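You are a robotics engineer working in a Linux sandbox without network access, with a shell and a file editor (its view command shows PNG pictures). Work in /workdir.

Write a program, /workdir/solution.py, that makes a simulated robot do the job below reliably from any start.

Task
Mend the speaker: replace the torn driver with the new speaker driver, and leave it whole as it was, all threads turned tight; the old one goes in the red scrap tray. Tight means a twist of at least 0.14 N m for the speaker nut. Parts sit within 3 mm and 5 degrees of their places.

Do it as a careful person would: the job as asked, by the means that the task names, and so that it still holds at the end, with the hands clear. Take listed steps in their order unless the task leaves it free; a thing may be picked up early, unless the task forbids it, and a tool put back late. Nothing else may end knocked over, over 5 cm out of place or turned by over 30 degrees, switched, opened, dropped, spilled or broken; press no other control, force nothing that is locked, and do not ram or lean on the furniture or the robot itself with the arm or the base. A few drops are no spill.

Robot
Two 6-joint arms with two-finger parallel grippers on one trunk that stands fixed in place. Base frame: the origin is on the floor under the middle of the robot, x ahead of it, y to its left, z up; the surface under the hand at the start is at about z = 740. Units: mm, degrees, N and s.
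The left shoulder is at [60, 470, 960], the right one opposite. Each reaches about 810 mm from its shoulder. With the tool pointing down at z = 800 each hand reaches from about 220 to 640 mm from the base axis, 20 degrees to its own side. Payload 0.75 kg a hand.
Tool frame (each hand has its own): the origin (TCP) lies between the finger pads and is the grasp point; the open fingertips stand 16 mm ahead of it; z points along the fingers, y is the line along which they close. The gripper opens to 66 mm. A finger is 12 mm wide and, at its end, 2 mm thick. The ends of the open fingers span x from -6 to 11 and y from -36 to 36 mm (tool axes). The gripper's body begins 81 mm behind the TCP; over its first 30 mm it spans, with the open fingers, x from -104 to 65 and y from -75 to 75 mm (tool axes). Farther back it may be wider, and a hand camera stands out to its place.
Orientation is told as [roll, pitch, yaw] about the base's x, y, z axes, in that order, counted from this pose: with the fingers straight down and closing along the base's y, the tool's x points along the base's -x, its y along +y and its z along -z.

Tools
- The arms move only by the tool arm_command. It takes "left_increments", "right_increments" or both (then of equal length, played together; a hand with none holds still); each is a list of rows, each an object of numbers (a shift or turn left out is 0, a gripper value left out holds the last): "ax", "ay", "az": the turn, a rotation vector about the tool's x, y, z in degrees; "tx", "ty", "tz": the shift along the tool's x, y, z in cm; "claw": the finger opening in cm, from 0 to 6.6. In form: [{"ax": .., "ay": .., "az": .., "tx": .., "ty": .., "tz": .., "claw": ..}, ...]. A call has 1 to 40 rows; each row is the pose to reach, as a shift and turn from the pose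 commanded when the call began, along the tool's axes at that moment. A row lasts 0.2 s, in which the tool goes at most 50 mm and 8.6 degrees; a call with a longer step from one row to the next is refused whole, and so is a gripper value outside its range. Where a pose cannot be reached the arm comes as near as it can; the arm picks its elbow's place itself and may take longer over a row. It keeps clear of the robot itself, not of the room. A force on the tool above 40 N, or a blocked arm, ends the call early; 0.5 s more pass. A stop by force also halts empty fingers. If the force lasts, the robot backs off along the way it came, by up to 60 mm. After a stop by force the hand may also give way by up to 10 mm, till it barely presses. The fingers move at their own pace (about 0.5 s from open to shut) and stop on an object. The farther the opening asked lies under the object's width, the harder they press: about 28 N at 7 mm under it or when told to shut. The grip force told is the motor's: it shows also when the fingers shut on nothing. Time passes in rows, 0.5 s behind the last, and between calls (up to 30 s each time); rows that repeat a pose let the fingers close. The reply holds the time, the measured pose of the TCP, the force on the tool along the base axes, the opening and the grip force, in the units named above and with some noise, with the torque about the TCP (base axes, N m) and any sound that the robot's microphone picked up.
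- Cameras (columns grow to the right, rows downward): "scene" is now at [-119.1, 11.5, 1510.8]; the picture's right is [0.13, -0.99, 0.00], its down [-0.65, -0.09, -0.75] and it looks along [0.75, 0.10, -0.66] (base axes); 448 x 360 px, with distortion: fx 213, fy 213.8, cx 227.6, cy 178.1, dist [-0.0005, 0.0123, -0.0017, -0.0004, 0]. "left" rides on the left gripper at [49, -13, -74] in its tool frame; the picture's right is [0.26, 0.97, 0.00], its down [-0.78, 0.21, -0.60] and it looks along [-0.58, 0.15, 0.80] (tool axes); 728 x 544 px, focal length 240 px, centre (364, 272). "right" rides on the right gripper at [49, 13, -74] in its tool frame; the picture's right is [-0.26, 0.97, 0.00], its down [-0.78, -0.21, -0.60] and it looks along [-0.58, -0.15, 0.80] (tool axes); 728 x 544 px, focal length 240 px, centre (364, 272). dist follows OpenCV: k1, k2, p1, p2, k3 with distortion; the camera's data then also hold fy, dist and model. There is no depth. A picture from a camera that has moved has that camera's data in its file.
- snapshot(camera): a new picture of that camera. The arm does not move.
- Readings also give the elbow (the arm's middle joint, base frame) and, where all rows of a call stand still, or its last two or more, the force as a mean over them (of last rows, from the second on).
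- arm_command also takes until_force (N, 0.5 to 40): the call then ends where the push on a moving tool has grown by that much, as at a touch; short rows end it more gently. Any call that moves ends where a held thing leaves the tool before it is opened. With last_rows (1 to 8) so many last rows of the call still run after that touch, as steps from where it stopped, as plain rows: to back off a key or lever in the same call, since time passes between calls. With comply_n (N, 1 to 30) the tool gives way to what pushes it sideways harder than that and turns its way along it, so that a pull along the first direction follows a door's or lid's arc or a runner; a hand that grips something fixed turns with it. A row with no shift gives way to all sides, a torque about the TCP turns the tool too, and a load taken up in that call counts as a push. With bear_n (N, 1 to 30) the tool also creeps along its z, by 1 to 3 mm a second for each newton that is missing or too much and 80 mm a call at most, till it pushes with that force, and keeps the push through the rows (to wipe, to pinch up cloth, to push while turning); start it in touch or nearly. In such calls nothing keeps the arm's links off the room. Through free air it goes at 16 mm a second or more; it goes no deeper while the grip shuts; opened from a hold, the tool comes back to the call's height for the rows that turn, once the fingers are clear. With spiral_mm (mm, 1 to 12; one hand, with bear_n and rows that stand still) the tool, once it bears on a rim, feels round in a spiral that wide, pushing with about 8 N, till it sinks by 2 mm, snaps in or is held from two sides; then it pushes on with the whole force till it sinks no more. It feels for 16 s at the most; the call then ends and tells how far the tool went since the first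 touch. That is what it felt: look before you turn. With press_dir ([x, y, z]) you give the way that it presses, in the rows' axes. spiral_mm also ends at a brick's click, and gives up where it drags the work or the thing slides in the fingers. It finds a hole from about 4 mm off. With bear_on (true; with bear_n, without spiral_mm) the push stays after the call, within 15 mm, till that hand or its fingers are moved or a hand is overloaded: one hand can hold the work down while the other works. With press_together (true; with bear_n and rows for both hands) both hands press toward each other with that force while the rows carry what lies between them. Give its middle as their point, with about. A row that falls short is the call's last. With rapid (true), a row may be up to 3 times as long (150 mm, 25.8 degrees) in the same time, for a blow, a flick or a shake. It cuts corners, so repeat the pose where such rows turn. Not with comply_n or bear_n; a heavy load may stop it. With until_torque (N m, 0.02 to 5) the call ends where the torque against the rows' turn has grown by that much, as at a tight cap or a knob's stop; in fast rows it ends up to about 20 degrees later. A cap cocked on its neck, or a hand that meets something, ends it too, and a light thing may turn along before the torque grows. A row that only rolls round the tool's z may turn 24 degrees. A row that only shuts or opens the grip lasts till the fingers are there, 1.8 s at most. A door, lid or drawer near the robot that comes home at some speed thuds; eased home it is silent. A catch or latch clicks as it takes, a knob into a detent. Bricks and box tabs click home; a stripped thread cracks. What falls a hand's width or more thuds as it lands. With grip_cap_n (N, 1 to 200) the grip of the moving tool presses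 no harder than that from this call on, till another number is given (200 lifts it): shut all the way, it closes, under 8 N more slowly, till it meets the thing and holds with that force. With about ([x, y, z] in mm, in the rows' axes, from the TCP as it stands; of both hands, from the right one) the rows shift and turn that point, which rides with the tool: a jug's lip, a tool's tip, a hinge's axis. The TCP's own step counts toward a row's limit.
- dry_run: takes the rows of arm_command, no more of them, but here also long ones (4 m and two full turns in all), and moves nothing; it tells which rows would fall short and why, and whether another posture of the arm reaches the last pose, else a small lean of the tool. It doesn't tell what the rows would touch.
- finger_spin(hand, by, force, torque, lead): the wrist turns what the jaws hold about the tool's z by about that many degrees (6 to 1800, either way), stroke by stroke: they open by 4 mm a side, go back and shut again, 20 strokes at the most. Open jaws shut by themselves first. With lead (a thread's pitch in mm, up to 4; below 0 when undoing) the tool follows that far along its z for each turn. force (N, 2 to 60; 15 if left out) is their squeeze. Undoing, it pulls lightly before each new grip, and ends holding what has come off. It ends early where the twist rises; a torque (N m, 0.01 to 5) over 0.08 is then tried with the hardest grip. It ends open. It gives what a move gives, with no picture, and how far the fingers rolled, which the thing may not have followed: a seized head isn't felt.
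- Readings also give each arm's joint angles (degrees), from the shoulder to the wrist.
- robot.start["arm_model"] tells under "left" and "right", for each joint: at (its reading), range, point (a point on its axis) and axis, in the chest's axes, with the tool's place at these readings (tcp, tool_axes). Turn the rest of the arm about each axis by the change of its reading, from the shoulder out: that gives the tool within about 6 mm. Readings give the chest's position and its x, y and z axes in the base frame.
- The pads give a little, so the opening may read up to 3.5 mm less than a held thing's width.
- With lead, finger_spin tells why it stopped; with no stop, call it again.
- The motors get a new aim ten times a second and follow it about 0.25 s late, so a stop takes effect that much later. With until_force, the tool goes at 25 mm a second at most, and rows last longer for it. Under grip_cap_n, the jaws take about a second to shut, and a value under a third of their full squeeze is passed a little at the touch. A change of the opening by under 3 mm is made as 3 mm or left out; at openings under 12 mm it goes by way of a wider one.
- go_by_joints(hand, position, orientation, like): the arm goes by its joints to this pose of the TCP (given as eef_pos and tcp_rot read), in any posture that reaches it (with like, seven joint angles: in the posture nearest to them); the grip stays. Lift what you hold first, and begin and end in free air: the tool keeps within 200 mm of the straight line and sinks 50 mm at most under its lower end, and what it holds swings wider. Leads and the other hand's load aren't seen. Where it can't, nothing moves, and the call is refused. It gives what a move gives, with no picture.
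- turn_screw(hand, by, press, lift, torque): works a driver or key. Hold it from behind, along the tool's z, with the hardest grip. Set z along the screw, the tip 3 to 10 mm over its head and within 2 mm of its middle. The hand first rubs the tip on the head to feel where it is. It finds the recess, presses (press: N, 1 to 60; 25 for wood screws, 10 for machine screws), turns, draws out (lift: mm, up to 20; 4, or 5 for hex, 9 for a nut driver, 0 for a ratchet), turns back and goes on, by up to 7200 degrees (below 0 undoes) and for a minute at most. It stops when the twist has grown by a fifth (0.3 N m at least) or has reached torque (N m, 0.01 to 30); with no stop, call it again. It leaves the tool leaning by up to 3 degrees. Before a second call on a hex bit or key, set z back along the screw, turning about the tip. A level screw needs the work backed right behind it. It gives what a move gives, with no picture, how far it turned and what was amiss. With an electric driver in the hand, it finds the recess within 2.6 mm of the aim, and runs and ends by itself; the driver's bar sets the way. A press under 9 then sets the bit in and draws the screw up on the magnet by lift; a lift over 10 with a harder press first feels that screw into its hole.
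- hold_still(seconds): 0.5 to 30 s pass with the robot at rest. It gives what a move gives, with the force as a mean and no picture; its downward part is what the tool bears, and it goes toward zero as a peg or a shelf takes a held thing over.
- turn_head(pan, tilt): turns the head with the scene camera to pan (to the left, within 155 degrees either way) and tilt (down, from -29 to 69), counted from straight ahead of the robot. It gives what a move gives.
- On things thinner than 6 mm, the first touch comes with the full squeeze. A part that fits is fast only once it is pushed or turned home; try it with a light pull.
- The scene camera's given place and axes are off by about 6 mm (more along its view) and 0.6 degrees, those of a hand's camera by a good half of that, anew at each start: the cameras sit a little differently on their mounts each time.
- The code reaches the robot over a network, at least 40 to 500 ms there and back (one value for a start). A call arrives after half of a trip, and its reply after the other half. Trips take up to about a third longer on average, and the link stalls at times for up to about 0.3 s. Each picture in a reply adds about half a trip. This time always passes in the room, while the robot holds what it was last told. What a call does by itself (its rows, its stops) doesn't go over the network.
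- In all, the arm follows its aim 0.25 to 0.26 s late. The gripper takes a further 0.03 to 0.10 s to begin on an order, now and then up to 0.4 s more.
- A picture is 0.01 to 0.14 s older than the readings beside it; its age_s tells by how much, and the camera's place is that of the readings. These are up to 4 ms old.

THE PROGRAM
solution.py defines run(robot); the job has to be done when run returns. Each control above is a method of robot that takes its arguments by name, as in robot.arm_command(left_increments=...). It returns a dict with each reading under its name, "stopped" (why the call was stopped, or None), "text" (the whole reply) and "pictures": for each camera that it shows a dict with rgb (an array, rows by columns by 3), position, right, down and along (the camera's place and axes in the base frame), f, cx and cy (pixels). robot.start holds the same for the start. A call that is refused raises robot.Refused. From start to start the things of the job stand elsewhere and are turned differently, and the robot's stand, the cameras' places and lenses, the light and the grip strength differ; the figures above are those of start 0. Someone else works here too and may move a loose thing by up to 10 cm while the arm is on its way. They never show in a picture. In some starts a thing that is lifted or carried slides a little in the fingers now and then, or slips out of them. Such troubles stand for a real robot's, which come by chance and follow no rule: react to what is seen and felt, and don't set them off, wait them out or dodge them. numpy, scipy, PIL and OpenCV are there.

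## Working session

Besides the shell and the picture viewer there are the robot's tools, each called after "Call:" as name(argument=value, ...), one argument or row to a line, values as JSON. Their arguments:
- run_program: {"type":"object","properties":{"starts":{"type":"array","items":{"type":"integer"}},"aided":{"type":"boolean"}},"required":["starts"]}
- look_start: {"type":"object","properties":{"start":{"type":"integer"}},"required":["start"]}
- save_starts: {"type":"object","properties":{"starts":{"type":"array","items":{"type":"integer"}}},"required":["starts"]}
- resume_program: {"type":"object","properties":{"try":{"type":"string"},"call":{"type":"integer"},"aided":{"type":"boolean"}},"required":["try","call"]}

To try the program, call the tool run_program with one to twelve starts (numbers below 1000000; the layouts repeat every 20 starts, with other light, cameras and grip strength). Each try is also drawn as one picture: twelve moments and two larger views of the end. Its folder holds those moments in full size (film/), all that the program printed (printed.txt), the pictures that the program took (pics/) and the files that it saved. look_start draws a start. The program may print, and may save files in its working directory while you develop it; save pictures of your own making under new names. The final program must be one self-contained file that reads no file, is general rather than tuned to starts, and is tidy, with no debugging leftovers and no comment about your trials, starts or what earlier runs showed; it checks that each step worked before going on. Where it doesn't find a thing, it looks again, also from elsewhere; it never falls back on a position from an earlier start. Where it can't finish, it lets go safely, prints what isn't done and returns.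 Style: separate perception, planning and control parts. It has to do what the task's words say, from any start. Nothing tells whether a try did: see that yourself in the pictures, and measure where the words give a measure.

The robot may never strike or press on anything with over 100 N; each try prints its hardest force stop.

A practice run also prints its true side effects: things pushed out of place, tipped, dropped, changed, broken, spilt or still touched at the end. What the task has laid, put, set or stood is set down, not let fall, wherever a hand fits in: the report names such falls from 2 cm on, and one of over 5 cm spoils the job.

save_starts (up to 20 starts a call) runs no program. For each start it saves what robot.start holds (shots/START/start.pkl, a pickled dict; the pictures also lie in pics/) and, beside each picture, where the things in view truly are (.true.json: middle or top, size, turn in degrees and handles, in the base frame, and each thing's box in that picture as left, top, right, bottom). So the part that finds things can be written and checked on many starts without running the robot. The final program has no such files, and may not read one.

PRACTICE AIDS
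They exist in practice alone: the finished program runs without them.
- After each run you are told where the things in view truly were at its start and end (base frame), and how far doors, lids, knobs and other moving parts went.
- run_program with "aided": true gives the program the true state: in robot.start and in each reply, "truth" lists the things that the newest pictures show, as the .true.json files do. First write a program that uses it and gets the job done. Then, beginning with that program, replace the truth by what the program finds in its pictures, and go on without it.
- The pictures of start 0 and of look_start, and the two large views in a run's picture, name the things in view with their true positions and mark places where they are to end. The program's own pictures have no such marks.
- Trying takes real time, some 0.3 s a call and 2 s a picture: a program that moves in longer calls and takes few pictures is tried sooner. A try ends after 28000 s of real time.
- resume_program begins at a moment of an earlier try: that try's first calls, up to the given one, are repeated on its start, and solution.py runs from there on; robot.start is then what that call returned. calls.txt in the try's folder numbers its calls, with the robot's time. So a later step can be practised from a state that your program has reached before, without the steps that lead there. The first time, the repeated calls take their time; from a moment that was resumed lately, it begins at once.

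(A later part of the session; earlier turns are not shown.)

```bash
cd /workdir && cat src/26_survey.py src/28_sight.py src/30_plan.py
```

```text
# =============================================================================
# Perception: keeping track of the things and of the arms' misreading
# =============================================================================

MISREADING = np.array([1.5, 1.5, 2.0, 3.0, 3.0, 2.5])    # of each joint, in degrees
DRIFT = np.array([0.012, 0.015, 0.015, 0.02, 0.02, 0.015])  # its change over a degree of travel
LEVEL = [0, 1, 5]                                        # the steps open to a thing that stands
FIT_ERROR = np.array([0.25, 0.25, 0.6, 0.4, 0.4, 0.1])   # of a match, at the thing's top


class Survey:
    """A Kalman filter over each joint's misreading and each standing thing's x, y and yaw.

    Things stand level on known heights, so each look at one also tells how the arm is misread.
    """

    def __init__(self, hands, things):
        self.hands, self.things = hands, things
        self.slots = {hand: 6 * k + np.arange(6) for k, hand in enumerate(hands)}
        self.slots.update({thing: 6 * len(hands) + 3 * k + np.arange(3) for k, thing in enumerate(things)})
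        self.doubt = np.diag(np.r_[np.tile(MISREADING ** 2, len(hands)), np.zeros(3 * len(things))])
        self.postures = {hand: hand.q.copy() for hand in hands}

    def follow(self, hand):
        """Allows for the misreading having changed with the posture."""
        travel = np.abs(hand.q - self.postures[hand])
        travel[1:5] += 0.5 * travel[1:].max()
        slot = self.slots[hand]
        self.doubt[slot, slot] += DRIFT ** 2 * travel
        self.postures[hand] = hand.q.copy()

    def distrust(self, hand):
        """Allows for the misreading being other than was thought."""
        slot = self.slots[hand]
        self.doubt[slot, slot] += 0.3 * MISREADING ** 2

    def carried(self, hand, point):
        """The step that each degree of misreading gives to a point that rides with the hand."""
        tool, jacobian = hand.chain.forward(hand.q + hand.offset)
        jacobian[:3] += np.radians(np.cross(jacobian[3:].T, point - tool.p).T)
        slopes = np.zeros((6, len(self.doubt)))
        slopes[:, self.slots[hand]] = jacobian
        return slopes

    def apparent(self, hand, thing):
        """How each unknown moves the thing as the hand's camera sees it."""
        slopes = -self.carried(hand, thing.pose.p)
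        slopes[LEVEL, self.slots[thing]] = 1.0
        return slopes

    def spread(self, hand, thing):
        """The covariance of the step from where the camera should see the thing to where it does."""
        slopes, errors = self.apparent(hand, thing), np.diag(FIT_ERROR)
        errors[:3, 3:] = np.radians(np.cross(errors[3:, 3:], -0.8 * thing.height * UP).T)
        return slopes @ self.doubt @ slopes.T + errors @ errors.T

    def place(self, thing, pose, error, hand=None):
        """Starts a thing afresh at a pose, which may have been told by a hand."""
        thing.pose = Pose.level(pose.p, pose.yaw)
        change = np.eye(len(self.doubt))
        change[self.slots[thing]] = self.carried(hand, pose.p)[LEVEL] if hand else 0.0
        self.doubt = change @ self.doubt @ change.T
        self.loosen(thing, error)

    def face(self, thing, yaw):
        """Of a long thing's two like ends, counts as its front the one that points nearer to yaw."""
        thing.pose = Pose.level(thing.pose.p, yaw + wrap(thing.pose.yaw - yaw, 180.0))

    def loosen(self, thing, error):
        """Allows for the thing having shifted by about error mm, and turned to match."""
        slot = self.slots[thing]
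        self.doubt[slot, slot] += np.square([error, error, 0.0 if thing.round else min(0.7 * error, 20.0)])

    def swing(self, thing, pivot, angle):
        """Allows for the thing having turned by about this angle round a point."""
        step = angle * np.r_[np.radians(np.cross(UP, thing.pose.p - pivot))[:2], 1.0]
        self.doubt[np.ix_(self.slots[thing], self.slots[thing])] += np.outer(step, step)

    def learn(self, hand, thing, match):
        """Takes in a match from the picture that this hand has just taken."""
        seen = hand.pose.inverse() @ match.pose
        total = np.zeros(len(self.doubt))
        for _ in range(3):
            slopes = self.apparent(hand, thing)
            step = thing.pose.step_to(hand.pose @ seen) + slopes @ total
            gain = self.doubt @ slopes.T @ np.linalg.inv(np.eye(6) + match.weight @ self.spread(hand, thing))
            change = gain @ (match.weight @ step + match.pull) - total
            self.shift(change)
            total += change
        self.doubt -= gain @ match.weight @ slopes @ self.doubt
        self.doubt = (self.doubt + self.doubt.T) / 2

    def shift(self, change):
        for hand in self.hands:
            hand.offset = hand.offset + change[self.slots[hand]]
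        for thing in self.things:
            if thing.pose is not None:
                x, y, yaw = change[self.slots[thing]]
                thing.pose = thing.pose.moved(np.array([x, y, 0, 0, 0, yaw]))


# =============================================================================
# Perception: looking
# =============================================================================

FAIR, SURE = 0.5, 0.72      # merits of a match: enough where a thing is expected, and anywhere
REGION = Pose((450.0, 0.0, 0.0))


class Sight:
    """Takes pictures and keeps the survey up to date with them."""

    def __init__(self, robot, survey, kit):
        self.robot, self.survey, self.kit = robot, survey, kit
        self.mounts = {hand: fit_mount(hand.side, robot.start["pictures"][hand.side], hand.opening)
                       for hand in survey.hands}
        self.boards = {}

    def picture(self, camera):
        reply = self.robot.snapshot(camera=camera)
        picture = reply["pictures"][camera]
        board = board_colour(picture["rgb"])
        if board is not None:
            self.boards[camera] = board
        return reply, picture, self.boards.get(camera, BOARD_COLOUR)

    def overview(self):
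        """A view of the scene camera."""
        _, picture, board = self.picture("scene")
        return View(picture, told_pose(picture), board)

    def spot(self, view, thing, level):
        """Looks for a thing in a view of the scene camera, and enters its rough place."""
        screens = self.kit.screens(thing)
        matches = [find(view, thing.outline, pose, [7, 7, 1, 0.3, 0.3, 0 if thing.round else 6], screens)
                   for pose in sweep(view, thing, REGION.raised(level).spun(90), 520, screens)]
        best = max(matches, key=lambda match: match.merit, default=Match(None))
        note("SPOT", thing.name, [(m.pose.p[:2].round(), round(m.pose.yaw), m.count, round(m.share, 2)) for m in matches])  # DBG
        if best.merit >= FAIR:
            self.survey.place(thing, Pose.level([*best.pose.p[:2], level], best.pose.yaw), 20.0)
        return best.merit >= FAIR

    def view(self, hand):
        """A view of a hand's camera."""
        reply, picture, board = self.picture(hand.side)
        hand.absorb_picture(picture)
        self.survey.follow(hand)
        if self.mounts[hand][1] < 0.7 and hand.held is None:
            self.mounts[hand] = max(self.mounts[hand], fit_mount(hand.side, picture, hand.opening), key=lambda fit: fit[1])
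        mount = self.mounts[hand][0]
        view = View(picture, hand.pose @ mount, board, [(solid, mount.inverse()) for solid in finger_solids(hand.opening)])
        view.raw = (picture, hand.q.copy(), reply.get("truth"))  # DBG
        return view

    def in_sight(self, hand, view, thing):
        """Poses the view by what is known now; returns what may hide the thing in it."""
        view.camera = hand.pose @ self.mounts[hand][0]
        held = [(hand.held.solid, hand.pose @ hand.hold)] if hand.held else []
        return self.kit.screens(thing) + held

    def observe(self, hand, view, thing, radius=130.0):
        """Looks for a standing thing where it should be, then round about; tells whether it was found."""
        screens, spread = self.in_sight(hand, view, thing), self.survey.spread(hand, thing)
        match = find(view, thing.outline, thing.pose, spread, screens)
        if match.merit < SURE and radius:
            wider = spread + np.diag(np.square([8, 8, 0, 0, 0, 0 if thing.round else 6]))
            others = [find(view, thing.outline, pose, wider, screens)
                      for pose in sweep(view, thing, thing.pose, radius, screens)]
            match = max([match] + [other for other in others if other.merit > max(SURE, match.merit + 0.1)],
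                        key=lambda one: one.merit)
        step = thing.pose.step_to(match.pose)
        surprise = step @ np.linalg.solve(spread, step)
        show(view, hand, thing, thing.outline, match, screens, f"step {step.round(1)} surprise {surprise:.0f}")  # DBG
        if match.merit < (SURE if surprise > 30 else FAIR):
            return False
        if step[2:5] @ np.linalg.solve(spread[2:5, 2:5], step[2:5]) > 20:
            self.survey.distrust(hand)
        if surprise > 30:
            self.survey.place(thing, Pose.level([*match.pose.p[:2], thing.pose.p[2]], match.pose.yaw), 20.0, hand)
        self.survey.learn(hand, thing, match)
        verify(view, hand, thing)  # DBG
        return True

    def look(self, hand, thing, radius=130.0):
        return self.observe(hand, self.view(hand), thing, radius)

    def inspect(self, hand, view, standing=False):
        """Finds how the held thing lies in the fingers; tells whether it was found.

        A picture tells little about distance. So a thing that still stands keeps its known
        height, and one that has been carried is taken to have slid along the fingers.
        """
        view.camera = self.mounts[hand][0]
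        best = Match(hand.hold)
        spreads = (([2.5, 0.3, 0.2, 0.5, 0.5, 0.7], [8, 0.5, 0.5, 1.5, 1.5, 1.5]) if standing else
                   ([0.3, 0.2, 1.5, 0.4, 0.8, 0.5], [3, 0.5, 6, 1.5, 10, 1.5]))
        for spread in spreads:
            match = find(view, hand.held.outline, hand.hold, spread)
            best = match if match.merit > best.merit + 0.08 else best
            if best.merit > SURE:
                break
        show(view, hand, hand.held, hand.held.outline, best, (), f"held {hand.hold.step_to(best.pose).round(1)}")  # DBG
        if best.merit >= FAIR:
            hand.hold = best.pose
        return best.merit >= FAIR

    def lodged(self, hand, view, part, anywhere=False):
        """A part's pose in the speaker's frame, near its seat or anywhere on top; None if it does not show there."""
        speaker, outline = self.kit.speaker, part.outline[part.outline.layer != SOLID]
        self.in_sight(hand, view, speaker)
        screens = self.kit.screens(speaker, part) + self.kit.likes(part)
        guesses = [(speaker.pose @ part.seat.raised(part.proud), [2.5, 2.5, 6, 3, 3, 2])]
        for level in np.arange(part.seat.p[2], STUD_TOP + 6, 14) if anywhere else ():
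            guesses += [(pose, [4, 4, 7, 8, 8, 6]) for pose in sweep(view, part, speaker.pose.raised(level), 95, screens, 2)]
        matches = [find(view, outline, pose, np.multiply(spread, [1] * 5 + [not part.round]), screens)
                   for pose, spread in guesses]
        match = max(matches, key=lambda one: one.merit)
        pose = speaker.pose.inverse() @ match.pose
        show(view, hand, part, outline, match, screens, f"part {part.seat.step_to(pose).round(1)}")  # DBG
        on_top = (np.abs(pose.p[:2]) < speaker.half + 5).all() and pose.p[2] > part.seat.p[2] - 6
        return pose if on_top and match.merit > FAIR + 0.05 else None

    def torn_well(self, hand, view):
        """Along the open speaker, where the torn driver sits; None if neither well shows it."""
        self.in_sight(hand, view, self.kit.speaker)
        merits = {x: find(view, TORN_TOP.at(x, DRIVER_SEAT), self.kit.speaker.pose, [2, 2, 1, 0.5, 0.5, 1]).merit
                  for x in (-WELL_X, WELL_X)}
        note("WELLS", merits)  # DBG
        best = max(merits, key=merits.get)
        return best if merits[best] > max(FAIR, merits[-best] + 0.2) else None


# =============================================================================
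# Planning: where things go
# =============================================================================

WORK_PLACE = (355.0, 95.0)      # both hands reach the speaker here
RELAY_PLACE = (330.0, 20.0)     # and small parts about here
CELL = 5.0


class Bench:
    """Where there is room on the board, from a view of the scene camera."""

    def __init__(self, view, kit):
        self.kit = kit
        x, y = np.meshgrid(np.arange(200, 680, CELL), np.arange(-330, 600, CELL), indexing="ij")
        self.cells = np.dstack([x, y, np.full(x.shape, BOARD)])
        green = cv2.medianBlur(np.uint8(view.layer_at(self.cells, SOLID) < 0.5), 5)
        _, labels, stats, _ = cv2.connectedComponentsWithStats(green)
        if len(stats) < 2:
            raise Trouble("the work board was not found")
        green = labels == 1 + stats[1:, cv2.CC_STAT_AREA].argmax()
        board = cv2.fillConvexPoly(np.zeros(x.shape, np.uint8), cv2.convexHull(np.argwhere(green)[:, ::-1].astype(np.int32)), 1)
        self.board = board
        hidden = ~view.shows(self.cells.reshape(-1, 3), kit.screens(kit.tray)).reshape(x.shape)
        free = cv2.morphologyEx(np.uint8(green | hidden), cv2.MORPH_CLOSE, np.ones((15, 15), np.uint8)) & board
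        self.free = free & np.roll(free, -6, axis=0)    # keeps off what stands at the back

    def level(self, point):
        """The height at which a thing lies that has come down at this point."""
        distances = np.linalg.norm(self.cells[..., :2] - point[:2], axis=2)
        return BOARD if self.board.flat[distances.argmin()] else TABLE + TRAY_FLOOR / 2

    def covered(self, footprints):
        """The cells under any of these things at these poses."""
        cover = np.zeros(self.free.shape, bool)
        for thing, pose in footprints:
            cover |= (np.abs(pose.local(self.cells)[..., :2]) <= thing.half + CELL / 2).all(axis=2)
        return np.uint8(cover)

    def place(self, thing, near, usable, footprints=(), yaws=(90.0, 0.0), margin=22.0):
        """The free place for a thing that is nearest to a point and passes a test, or None."""
        cover = self.covered([(other, other.pose) for other in self.kit.standing(thing)] + list(footprints))
        places = []
        for rank, yaw in enumerate(yaws):
            half = thing.half[::-1] if yaw else thing.half
            on_board, in_the_way = (np.ones(2 * np.ceil((half + extra) / CELL).astype(int) + 1, np.uint8) for extra in (3, margin))
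            fits = cv2.erode(self.free, on_board, borderValue=0) > cv2.dilate(cover, in_the_way)
            places += [(np.linalg.norm(point[:2] - near) + 40 * rank, yaw, *point) for point in self.cells[::2, ::2][fits[::2, ::2]]]
        poses = (Pose.level(point, yaw) for _, yaw, *point in sorted(places))
        return next((pose for pose in poses if usable(pose)), None)

    def work_place(self, others=()):
        """Where the speaker is opened: on the board and clear of other things, near the place that both hands reach."""
        cover = cv2.dilate(self.covered([(other, other.pose) for other in others]), np.ones((17, 41), np.uint8))
        fits = cv2.erode(self.free, np.ones((15, 39), np.uint8), borderValue=0) > cover
        if not fits.any():
            raise Trouble("there is no room on the work board")
        return Pose.level(min(self.cells[fits], key=lambda point: np.linalg.norm(point[:2] - WORK_PLACE)), 90.0)


def touches(thing, footprints, margin=10.0):
    """Does a round thing stand within margin of any of these things at these poses?"""
    return any(other.solid.gaps(pose, thing.pose.p + UP) < thing.half[0] + margin for other, pose in footprints)


def work_footprints(kit, work):
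    """What has to be clear for opening the speaker: its place and the lane of the hand that holds it down."""
    return [(kit.speaker, work @ Pose((x, y, 0))) for x, y in ((5, -17), (5, 17), (-85, -17), (-85, 17))]


def skyline(kit, start, end):
    """The height of what stands near the way between two points."""
    way = np.linspace(start, end, 20)
    tops = [thing.pose.p[2] + thing.height for thing in kit.standing()
            if thing.solid.gaps(thing.pose, way * [1, 1, 0] + UP * (thing.pose.p[2] + 1)).min() < 130]
    return max(tops + [BOARD])


# =============================================================================
# Planning: how things are gripped
# =============================================================================

OPEN = 66.0
STRETCH = 596.0     # the longest safe way from shoulder to wrist
FINGERTIP = 16.0    # how far ahead of the TCP the fingers end
PAD = 3.0           # the middle of the pads, along the tool's x
BODY_POINTS = np.array([(x, y, -81) for x in np.linspace(-104, 65, 8) for y in np.linspace(-75, 75, 7)]
                       + [(x, y, -68) for x in (35, 62) for y in (-25, 0, 25)])


def grip_pose(thing, spin=0.0, lean=0.0):
    """The tool's pose in the frame of a thing that it grips."""
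    aside = PAD * np.cos(np.radians(lean)) + 10 * np.sin(np.radians(lean))
    return tool_pose(UP * thing.tip_z, spin, lean) @ Pose((-aside, 0, -FINGERTIP))


def opening_for(thing):
    return min(OPEN, thing.width + 16.0)


def finger_points(opening):
    corners = np.minimum(np.vstack(FINGER_PARTS), 42) + [0, opening / 2, 0]
    points = ((corners[:, None] + corners[None]) / 2).reshape(-1, 3)
    return np.vstack([points, points * MIRROR])


def grip_effort(kit, hand, thing, place, grip):
    """How far the wrist has to roll for a grip on a thing at a place; infinite if it cannot be done."""
    tool = place @ grip
    if max(np.linalg.norm(hand.chain.wrist(tool.raised(rise))) for rise in (0, 70)) > STRETCH - 6:
        return np.inf
    points = tool.apply(np.vstack([BODY_POINTS, finger_points(opening_for(thing))]))
    obstacles = [other for other in kit.standing(thing, kit.tray) if other.solid.gaps(other.pose, place.p + UP) > 0]
    if (thing.solid.gaps(place, tool.apply(BODY_POINTS)).min() < 3
            or any(other.solid.gaps(other.pose, points).min() < 6 for other in obstacles)):
        return np.inf
    q = hand.chain.posture(tool)
    return abs(q[5]) if hand.chain.slack(q) > 5 and q[4] > 15 else np.inf


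class Carry:
    """A plan to take a thing somewhere: the hand, its grip in the thing's frame, the place
    to go to, and by how much more a round thing is turned on the way."""

    def __init__(self, hand, thing, grip, target, spin=0.0):
        self.hand, self.thing, self.grip, self.target, self.spin = hand, thing, grip, target, spin


def plan_carry(kit, hand, thing, target, into_speaker=False):
    """A carry of a thing by this hand to a target, or None.

    On the speaker the hand stands upright, with its camera looking along it.
    """
    source = kit.where(thing)
    spins = range(0, 360, 30) if thing.round else (0, 180)
    leans = (0,) if into_speaker else (0, 15, 25, 33, 42, 50) if thing.round else (0, 10, -10, 20, -20)
    for lean in leans:
        take, give = ({spin: grip_effort(kit, hand, thing, place, grip_pose(thing, spin, lean))
                       for spin in ((0,) if fixed else spins)}
                      for place, fixed in ((source, thing.seated), (target, into_speaker)))
        effort, first, last = min(((take[a] + give[b], a, b) for a in take for b in give if thing.round or a == b))
        if np.isfinite(effort):
            return Carry(hand, thing, grip_pose(thing, first, lean), target, last - first)
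    return None


def can_take(kit, hand, thing, place):
    """Could this hand, standing upright, pick the thing up from that place?"""
    spins = range(0, 360, 45) if thing.round else (0,)
    return any(np.isfinite(grip_effort(kit, hand, thing, place, grip_pose(thing, spin))) for spin in spins)


def can_put(kit, hand, thing, place):
    """Could this hand bring the thing to that place?"""
    if hand.held is thing:
        return np.isfinite(grip_effort(kit, hand, thing, place, hand.hold.inverse()))
    if hand.held or kit.where(thing) is None or np.linalg.norm(place.p - hand.chain.shoulder) > 730:
        return False
    return plan_carry(kit, hand, thing, place) is not None


def plan_handing(bench, hands, thing, taker, near, footprints=()):
    """A hand and a free place for it to put a thing, from where the taker can pick it up; or None."""
    kit = bench.kit
    for giver in sorted(hands, key=lambda hand: np.linalg.norm(hand.chain.shoulder[:2] - near)):
        if giver.held is thing or kit.where(thing) and can_put(kit, giver, thing, kit.where(thing)):
            place = bench.place(thing, near, lambda pose: can_take(kit, taker, thing, pose)
                                and can_put(kit, giver, thing, pose), footprints)
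            if place:
                return giver, place
    return None


def viewpoint(hand, point, rise, spin=0.0):
    """A pose from which a hand's camera has a point in sight, about rise mm under the fingers."""
    way = (point - hand.chain.shoulder) * [1, 1, 0]
    distance = np.linalg.norm(way)
    back = distance - np.clip(distance, 240.0, 500.0)
    heading = np.degrees(np.arctan2(way[1], way[0]))
    return tool_pose(point - back * unit(way) + UP * rise, heading + spin * (back == 0),
                     np.degrees(np.arctan2(back, rise + 75.0)))


def gripped_pose(thing, seen):
    """A thing's pose in the tool's frame once the fingers have centred and squared it."""
    up = unit(seen.R[:, 2] * [1, 0, 1])
    side = unit(np.cross(up, seen.R[:, 0]) if thing.round else seen.R[:, 1] * [0, 1, 0])
    return Pose(seen.p * [1, 0, 1], np.c_[np.cross(side, up), side, up])
```

```bash
cd /workdir && ls runs | tail -8; cat lg.sh lg2.sh; sh lg.sh 030_start24 | grep -v '^ [lr] #' | grep -v '^ at \|^ settle\|proud\|XERR' | cut -c1-200 | head -150
```

```text
025_start9
026_start12
027_start12
028_start13
028_start5
029_start13
030_start24
030_start29
# lg.sh [dir] [grep -v pattern]
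d=${1:-$(ls -d runs/* | tail -1)}; d=$(ls -d $d runs/$d* 2>/dev/null | tail -1); sed "s/\.0,/,/g; s/  */ /g; s/\[ /[/g; s/ \]/]/g; s/; the commanded pose.*//; s/(the readings are from after the stop)//" $d/log.txt | cut -c1-260; tail $d/printed.txt
# lg2.sh run from to : terse call lines
sh lg.sh $1 > /dev/null; d=$(ls -d runs/$1* | tail -1)
sed -n "/ #$2 /,/ #$3 /p" $d/log.txt | sed "s/\.0\([ ,>]\)/\1/g; s/  */ /g; s/\[ /[/g; s/ \]/]/g; s/; the commanded pose.*//; s/(the readings are from after the stop)//; s/ t=[0-9.]*//; s/{'until_torque': \([0-9.]*\)}/UT\1/; s/stopped in row \([0-9]*\) ([a-z]* hand):/STOP\1/; s/<body/<b/; s/<clamp/<c/; s/<nut [0-9]* [0-9]* 756[^>]*>//g" | grep -v '^ at \|^ settle' | cut -c1-${4:-220}
==== STEP 0 finding the speaker and the new driver call 0 real 0 cpu 1
SPOT speaker [(array([430., 117.]), 61, 136, 0.96), (array([518., 158.]), 165, 136, 0.35), (array([485., 88.]), 155, 137, 0.36), (array([469., 60.]), -3, 88, 0.31), (array([306., -266.]), -178, 137, 0
SPOT new driver [(array([401., -54.]), 90, 65, 0.88), (array([438., 187.]), 90, 25, 0.68), (array([561., 126.]), 90, 66, 0.42), (array([193., 200.]), 90, 65, 0.28), (array([194., 133.]), 90, 65, 0.28)
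SPOT scrap tray [(array([407., -282.]), 94, 98, 1.0), (array([406., -281.]), 94, 98, 1.0), (array([405., -277.]), 4, 98, 0.68)]
SEE 1 l speaker n=106 share=0.94 step [-3.3 10.1 -3.6 5.3 0.2 -3.] surprise 3
SEE 2 r new driver n=67 share=0.84 step [-17.4 -12.4 0.6 -1.7 2. -0.1] surprise 1
==== STEP 1 bringing the speaker within reach of both hands call 8 real 21 cpu 9
SEE 3 r new driver n=69 share=0.88 step [-1.3 -3.3 -3.1 1.1 -0.4 0.1] surprise 4
SEE 4 r new driver n=70 share=0.89 step [0.7 -1.9 0.9 1.9 0.7 -1.5] surprise 8
SEE 5 r new driver n=63 share=0.97 held [-1.6 -0.1 -0.1 -0.1 -0.6 0.]
SEE 6 r new driver n=63 share=0.94 held [0. 0. -0.1 0. -0.1 0.]
SEE 7 l speaker n=80 share=1.00 step [1.4 2.5 0.4 0.7 -0.6 0.1] surprise 4
SEE 8 l speaker n=64 share=1.00 step [1. 0.9 -0. 0.1 -0.2 -0.] surprise 4
SEE 9 l speaker n=59 share=0.71 held [0.3 0.1 0.5 -0.2 0.1 -0.]
SEE 10 l speaker n=59 share=0.92 held [-0.2 0.1 0. -0. 0. -0.1]
SEE 11 l speaker n=64 share=0.98 step [-1.7 1.1 0.7 0.3 -0. -0.2] surprise 1
==== STEP 2 taking the grille off call 44 real 102 cpu 14
SEE 12 l speaker n=92 share=0.95 step [3.4 -3.2 0.1 -0.5 -0.3 0.2] surprise 5
SEE 13 l speaker n=86 share=0.94 step [0.5 0.2 -0. -0.2 0.1 0.1] surprise 1
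SEE 14 r speaker n=111 share=0.89 step [4.2 5.1 3.1 0.7 2.5 -3.1] surprise 6
SEE 15 r speaker n=40 share=0.80 step [-1.2 1.4 -0.8 0.7 -0. 0.2] surprise 6
SEE 16 l grille n=64 share=0.92 held [-1.1 -0.1 6.1 0.2 0.4 0.2]
==== STEP 3 taking the first nut off call 82 real 216 cpu 17
SEE 17 l speaker n=173 share=0.97 step [2.4 1.2 -2. 0.6 0. -0.6] surprise 4
SEE 18 l speaker n=168 share=0.96 step [-1.3 0.6 -0.5 0.3 0.1 0.1] surprise 5
PULL 8.4 [1.7 -2.5 -0.5]
SEE 19 l nut n=25 share=1.00 held [5.8 0.1 1. -0.5 -1.6 0.]
SEE 20 l speaker n=74 share=0.92 step [-65.7 -44.9 1.1 0.6 -1.4 66.8] surprise 403
SEE 21 l nut n=26 share=0.92 held [0.2 -0.1 -0.5 -0. 0. -0.]
==== STEP 4 taking the second nut off call 153 real 456 cpu 24
SEE 22 l speaker n=119 share=0.96 step [-0.9 2.6 -0.1 0.2 0. -0.] surprise 1
SEE 23 l speaker n=72 share=0.78 step [0.1 0.6 -0.3 0.3 0.1 0.] surprise 1
TROUBLE the left arm could not go its way 
SEE 24 l speaker n=154 share=1.00 step [-2.8 -1.1 0.3 -0.2 -0.2 0.] surprise 7
SEE 25 l speaker n=133 share=0.99 step [0.9 0.6 -0.4 0.1 -0.5 0.] surprise 3
SEE 26 l speaker n=129 share=0.77 held [-1.6 -0.4 1. -0.3 -0.5 0.2]
SEE 27 l speaker n=129 share=0.85 held [-0.2 -0. 4.6 0. -0.4 0.]
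SEE 28 l speaker n=154 share=1.00 step [-2.3 0.7 0.7 0.1 -0.1 0.] surprise 2
SEE 29 l speaker n=117 share=0.95 step [2.6 -2.6 0.9 -0.5 -0.3 -0.] surprise 3
SEE 30 l speaker n=73 share=0.85 step [0.4 0.9 -0.1 0.1 -0.2 0.1] surprise 3
PULL 6.9 [1.9 -1.4 -0.7]
SEE 31 l nut n=22 share=1.00 held [-0.3 -0.1 1.9 -0.1 -1.3 -0.]
SEE 32 l speaker n=100 share=1.00 step [3.4 2.6 -1. 0.3 0.1 4.1] surprise 2
SEE 33 l nut n=21 share=1.00 held [0.1 -0. -0. -0. 0. -0.]
==== STEP 5 taking the clamp plate off call 244 real 723 cpu 34
SEE 34 l speaker n=154 share=0.99 step [0.4 0.3 -0.2 0.2 0. -0.] surprise 0
SEE 35 l speaker n=132 share=0.98 step [0.1 0.2 0.6 0. -0.4 0.] surprise 2
SEE 36 l clamp plate n=175 share=0.93 held [0.5 0. -0.1 0.1 -0.2 -0.]
SEE 37 l clamp plate n=174 share=0.95 held [0.1 -0. -0.1 0.2 0. 0.]
==== STEP 6 finding the torn driver call 260 real 754 cpu 36
SEE 38 l speaker n=86 share=0.90 step [0.7 -1.7 1.8 0.1 -0.1 -0.1] surprise 3
WELLS {-27.0: 0.890625, 27.0: 0.0}
==== STEP 7 putting the torn driver in the scrap tray call 262 real 757 cpu 37
SEE 39 r scrap tray n=90 share=1.00 step [-11.5 -15.5 -2.1 0.3 0.3 -0.9] surprise 3
SEE 40 r speaker n=207 share=0.93 step [-2.7 5. 4.5 0.9 0.1 0.4] surprise 5
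SEE 41 r speaker n=194 share=0.91 step [-0. -1.1 1.7 -0.4 -0. -0.1] surprise 7
SEE 42 r torn driver n=63 share=0.94 held [-1.6 -0.1 0. -0. 0.7 0.]
SEE 43 r scrap tray n=54 share=0.96 step [-1.6 -0.3 -3.7 -0.4 0.2 0.1] surprise 8
SEE 44 r torn driver n=64 share=0.98 held [-0. -0. 0.1 0.1 -0.3 -0.1]
SEE 45 r torn driver n=70 share=0.90 step [-0.6 -1.7 1.4 -0.3 -0.1 -0.] surprise 3
==== STEP 8 fitting the new driver call 287 real 804 cpu 41
SEE 46 l new driver n=69 share=0.93 step [-1.5 0.1 -2.7 0.2 0.2 -0.] surprise 2
SEE 47 l new driver n=70 share=0.77 step [0.2 -0.2 -0.2 -0. -0. -0.] surprise 0
SEE 48 l new driver n=64 share=0.72 held [-0.2 -0.2 0.2 -0. 0.2 0.]
SEE 49 l new driver n=64 share=0.88 held [0. 0.1 1.3 0.2 -0.1 -0.]
SEE 50 l speaker n=91 share=0.93 step [0.7 -1.3 3.1 -0.6 -0.5 -0.2] surprise 5
SEE 51 l new driver n=64 share=0.86 held [-0.1 -0. 0. 0.1 -0.1 -0.]
SEE 52 l speaker n=88 share=0.92 step [0.6 -0.1 0.5 -0.3 -0.3 -0.1] surprise 2
STAGE 16.0 (0, 0) [-1.6 2.4 10.5 0.6 0.6 0.1] [2.3 -3.7 -1.9] true [0.9 0.3 13.] yaw 106.0 tilt 2 body [347, 113, 789.0] -85.0 0
STAGE 6 (0, 0) [-2.5 2.4 -1.4 0.6 0.7 -0.1] [2.7 -3.3 -2.4] true [-0.1 0.4 1.] yaw 106.0 tilt 2 body [346, 114, 789.0] -85.0 0
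SEE 53 l speaker n=175 share=0.93 step [-0.5 0.9 -0.4 -0.1 -0.5 -0.4] surprise 2
SEE 54 l new driver n=48 share=1.00 part [-0.7 0.6 -1.1 1. 2.2 0.]
==== STEP 9 fitting the clamp plate call 314 real 882 cpu 47
SEE 55 l clamp plate n=213 share=1.00 step [-1.8 1.2 -1. 0.3 0.3 0.1] surprise 2
SEE 56 l clamp plate n=186 share=0.99 step [0.3 -0. 0.4 0.1 -0.1 0.1] surprise 1
SEE 57 l clamp plate n=174 share=0.97 held [-0. -0. 0.1 0.3 -0.3 -0.1]
SEE 58 l clamp plate n=173 share=0.88 held [0.3 0. -0.1 0.1 -0. -0.]
SEE 59 l speaker n=83 share=0.84 step [-0.6 0.6 -0.1 0.7 -0.3 0.1] surprise 3
SEE 60 l clamp plate n=173 share=0.84 held [-0.1 -0. 2.5 -0. 0.3 0.1]
SEE 61 l speaker n=66 share=0.88 step [0. -0.3 0.8 -0.4 0.9 -0.1] surprise 10
STAGE 18.0 (0, 0) [-1.5 1. 12.1 0.6 0.5 -0.] [2.6 -4.3 -0.6] true [1.1 0.9 14.5] yaw -85.0 tilt 1 body [346, 114, 789.0] -85.0 0
STAGE 6 (0, 0) [-1.7 1.4 0.7 0.5 0.6 -0.] [0.2 -1.2 -1.7] true [1.1 0.9 2.5] yaw -85.0 tilt 1 body [346, 114, 789.0] -85.0 0
SEE 62 l speaker n=132 share=0.98 step [-0.8 1.6 -2.2 0.2 -0.1 -0.] surprise 6
SEE 63 l clamp plate n=132 share=0.98 part [0.1 -0. -1. -0.4 -0.1 0.]
==== STEP 10 screwing the first nut on call 339 real 945 cpu 51
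SEE 64 l nut n=28 share=0.68 step [-3. 2.1 -3.7 0.3 0.1 -0.] surprise 9
SEE 65 l nut n=28 share=1.00 step [89.8 100.5 2.7 -0.1 -0.5 -0.] surprise 104838
TROUBLE the nut has been moved 
SEE 66 l nut n=11 share=1.00 step [1.1 -1.1 0.2 -0.1 -0. -0.] surprise 1
SEE 67 l nut n=9 share=0.89 step [0.5 0.7 0.1 -0. -0. 0.] surprise 4
SEE 68 l nut n=21 share=0.90 held [-1.5 0.1 -0.3 -0. 0. 0.]
SEE 69 l nut n=21 share=0.81 held [0.1 -0.2 -0.3 -0. -0.3 -0.]
SEE 70 l speaker n=113 share=0.96 step [1.3 -0.5 -0.1 0.1 -0.2 -0.1] surprise 1
SEE 71 l nut n=21 share=0.90 held [0. -0.2 -0.3 -0. -0.2 0.]
SEE 72 l speaker n=115 share=0.99 step [0.2 0.2 -0. 0.2 -0. 0.] surprise 0
STAGE 4.0 (0, 0) [-2.1 -0. -0.5 0.4 0.4 -0.3] [1.1 -1.8 1.1] true [-0.2 -0.1 5.] yaw 50.0 tilt 0 body [345, 114, 789.0] -86.0 0
PULL 0.3 [0.1 0.5 -4.6]
==== STEP 11 screwing the second nut on and tight call 412 real 1228 cpu 61
SEE 73 l nut n=0 share=0.00 step [0. 0. 0. 0. 0. 0.] surprise 0
SEE 74 l nut n=0 share=0.00 step [0. 0. 0. 0. 0. 0.] surprise 0
SEE 75 l nut n=0 share=0.00 step [0. 0. 0. 0. 0. 0.] surprise 0
SEE 76 l nut n=0 share=0.00 step [0. 0. 0. 0. 0. 0.] surprise 0
SEE 77 l nut n=0 share=0.00 step [0. 0. 0. 0. 0. 0.] surprise 0
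SEE 78 l nut n=22 share=0.73 step [-73.6 7.9 -10.1 0.8 1.4 0.] surprise 21
TROUBLE the nut was not where it had been 
SEE 79 l nut n=28 share=0.86 step [2.8 -0.6 4.9 -0.8 -0.1 0.1] surprise 8
SEE 80 l nut n=29 share=0.90 step [-0.8 0.1 2.8 -0.6 -0.3 -0.1] surprise 7
SEE 81 l nut n=21 share=1.00 held [-1.1 -0. -0.2 -0. -0. 0.]
SEE 82 l nut n=21 share=1.00 held [-0.1 0. -0. 0. -0.2 0.]
SEE 83 l speaker n=56 share=0.89 step [3.5 -1.6 1.7 0.2 -0.1 -1.9] surprise 2
SEE 84 l nut n=21 share=0.95 held [-0.1 0. 0.1 0. -0.1 0.]
SEE 85 l speaker n=56 share=0.88 step [0.3 -0. 0.6 0.2 -0. 0.1] surprise 2
STAGE 4.0 (0, 0) [-2.6 1.4 0. 0.5 0.5 -0.1] [-0.7 -0.4 -0.2] true [0.1 -0.9 5.] yaw -21.0 tilt 0 body [321, 105, 789.0] -86.0 0
PULL 0.5 [-0.7 0.8 -5.2]
WRING 0.094 [0.02 0.13 0.09 0.16 0.12 0.21 0.24] 0.192
==== STEP 12 screwing the first nut tight call 493 real 1590 cpu 78
SEE 86 l speaker n=174 share=0.97 step [2.3 -0.6 -0.7 0.4 0.3 1.4] surprise 2
SEE 87 l speaker n=166 share=0.95 step [-0.3 0.3 0. 0.2 0.2 0.1] surprise 0
WRING 0.094 [0.03 -0. 0.01 -0.04 -0.01 0.02 0.02 0.01] 0.018
WRING 0.094 [0.1 0.13 0.11 0.07 0.14 0.09 0.13 0.17 0.17 0.19 0.22] 0.191
==== STEP 13 pressing the grille on call 533 real 1751 cpu 80
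SEE 88 l grille n=89 share=0.99 step [2.1 -0.1 2.6 -0.2 -0.2 -0.1] surprise 4
SEE 89 l grille n=64 share=1.00 step [-0.8 0.3 0.4 0.1 0. 0.1] surprise 2
SEE 90 l grille n=62 share=0.89 held [0.2 0. -0.2 -0.2 0.1 -0.2]
SEE 91 l grille n=62 share=0.53 held [0.1 0. -0.1 -0.2 0.2 -0.1]
SEE 92 l speaker n=62 share=0.90 step [4.4 -0.3 -1.5 0.5 -0. -3.8] surprise 3
SEE 93 l grille n=62 share=0.94 held [0.3 -0. 7.2 0. 0.5 0.2]
SEE 94 l speaker n=0 share=0.00 step [0. 0. 0. 0. 0. 0.] surprise 0
SEE 95 l speaker n=24 share=0.33 step [-69.9 43.7 -0.1 0. 0. -0.9] surprise 8
SEE 96 l speaker n=8 share=1.00 step [-2.3 -0.4 -0. 0. 0. 0.1] surprise 0
TROUBLE the speaker was not where it had been 
SEE 97 l grille n=62 share=0.66 held [0.1 -0. 3.3 -0.1 0.2 -0.1]
SEE 98 l speaker n=67 share=0.91 step [1.5 0.4 0.5 0.1 0.3 0.2] surprise 2
SEE 99 l grille n=62 share=0.89 held [0.1 -0. 0.2 0.1 -0.1 0.1]
SEE 100 l speaker n=20 share=0.95 step [0.2 1.2 -0.1 0.1 -0. -0.] surprise 1
STAGE 33.0 (0, 0) [-1.5 2.1 28.8 0.6 0.5 -0.] [0.7 -1.2 -1.] true [3. -0.1 27.] yaw -89.0 tilt 1 body [314, 131, 789.0] -89.0 0
STAGE 24.0 (0, 0) [-2.5 2.7 18.4 0.8 0.6 -0.] [-0.7 0.4 -1.6] true [3. 1.9 17.] yaw -89.0 tilt 1 body [314, 131, 789.0] -89.0 0
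STAGE 15.0 (0, 0) [-2.9 2.6 10.4 0.7 0.7 -0.] [-1.8 1.5 -1.3] true [3. 1.9 9.] yaw -89.0 tilt 1 body [314, 131, 789.0] -89.0 0
SEE 101 l speaker n=64 share=0.98 step [-0.3 -0.1 1.9 -0.3 -0.1 0.3] surprise 4
SEE 102 l grille n=64 share=0.98 part [-0. -0. 0.7 -0. 0.1 0.]
==== STEP 14 putting the speaker back call 569 real 1865 cpu 93
SEE 103 l speaker n=92 share=0.99 step [-2.4 2.8 0.9 0.7 -0. -0.] surprise 7
SEE 104 l speaker n=64 share=1.00 step [0. 0.8 0. 0.2 -0.2 -0.] surprise 2
SEE 105 l speaker n=59 share=0.75 held [1.2 -0.2 0.8 -0. 0.1 -0.2]
SEE 106 l speaker n=59 share=0.64 held [-0.3 0.1 0. -0.1 -0.2 -0.]
SEE 107 l speaker n=60 share=1.00 step [-0.3 0.9 0.5 -0.1 -0.2 0.2] surprise 1
==== STEP 15 drawing the hands back call 587 real 1922 cpu 95
The speaker is mended and the torn driver lies in the scrap tray.
```

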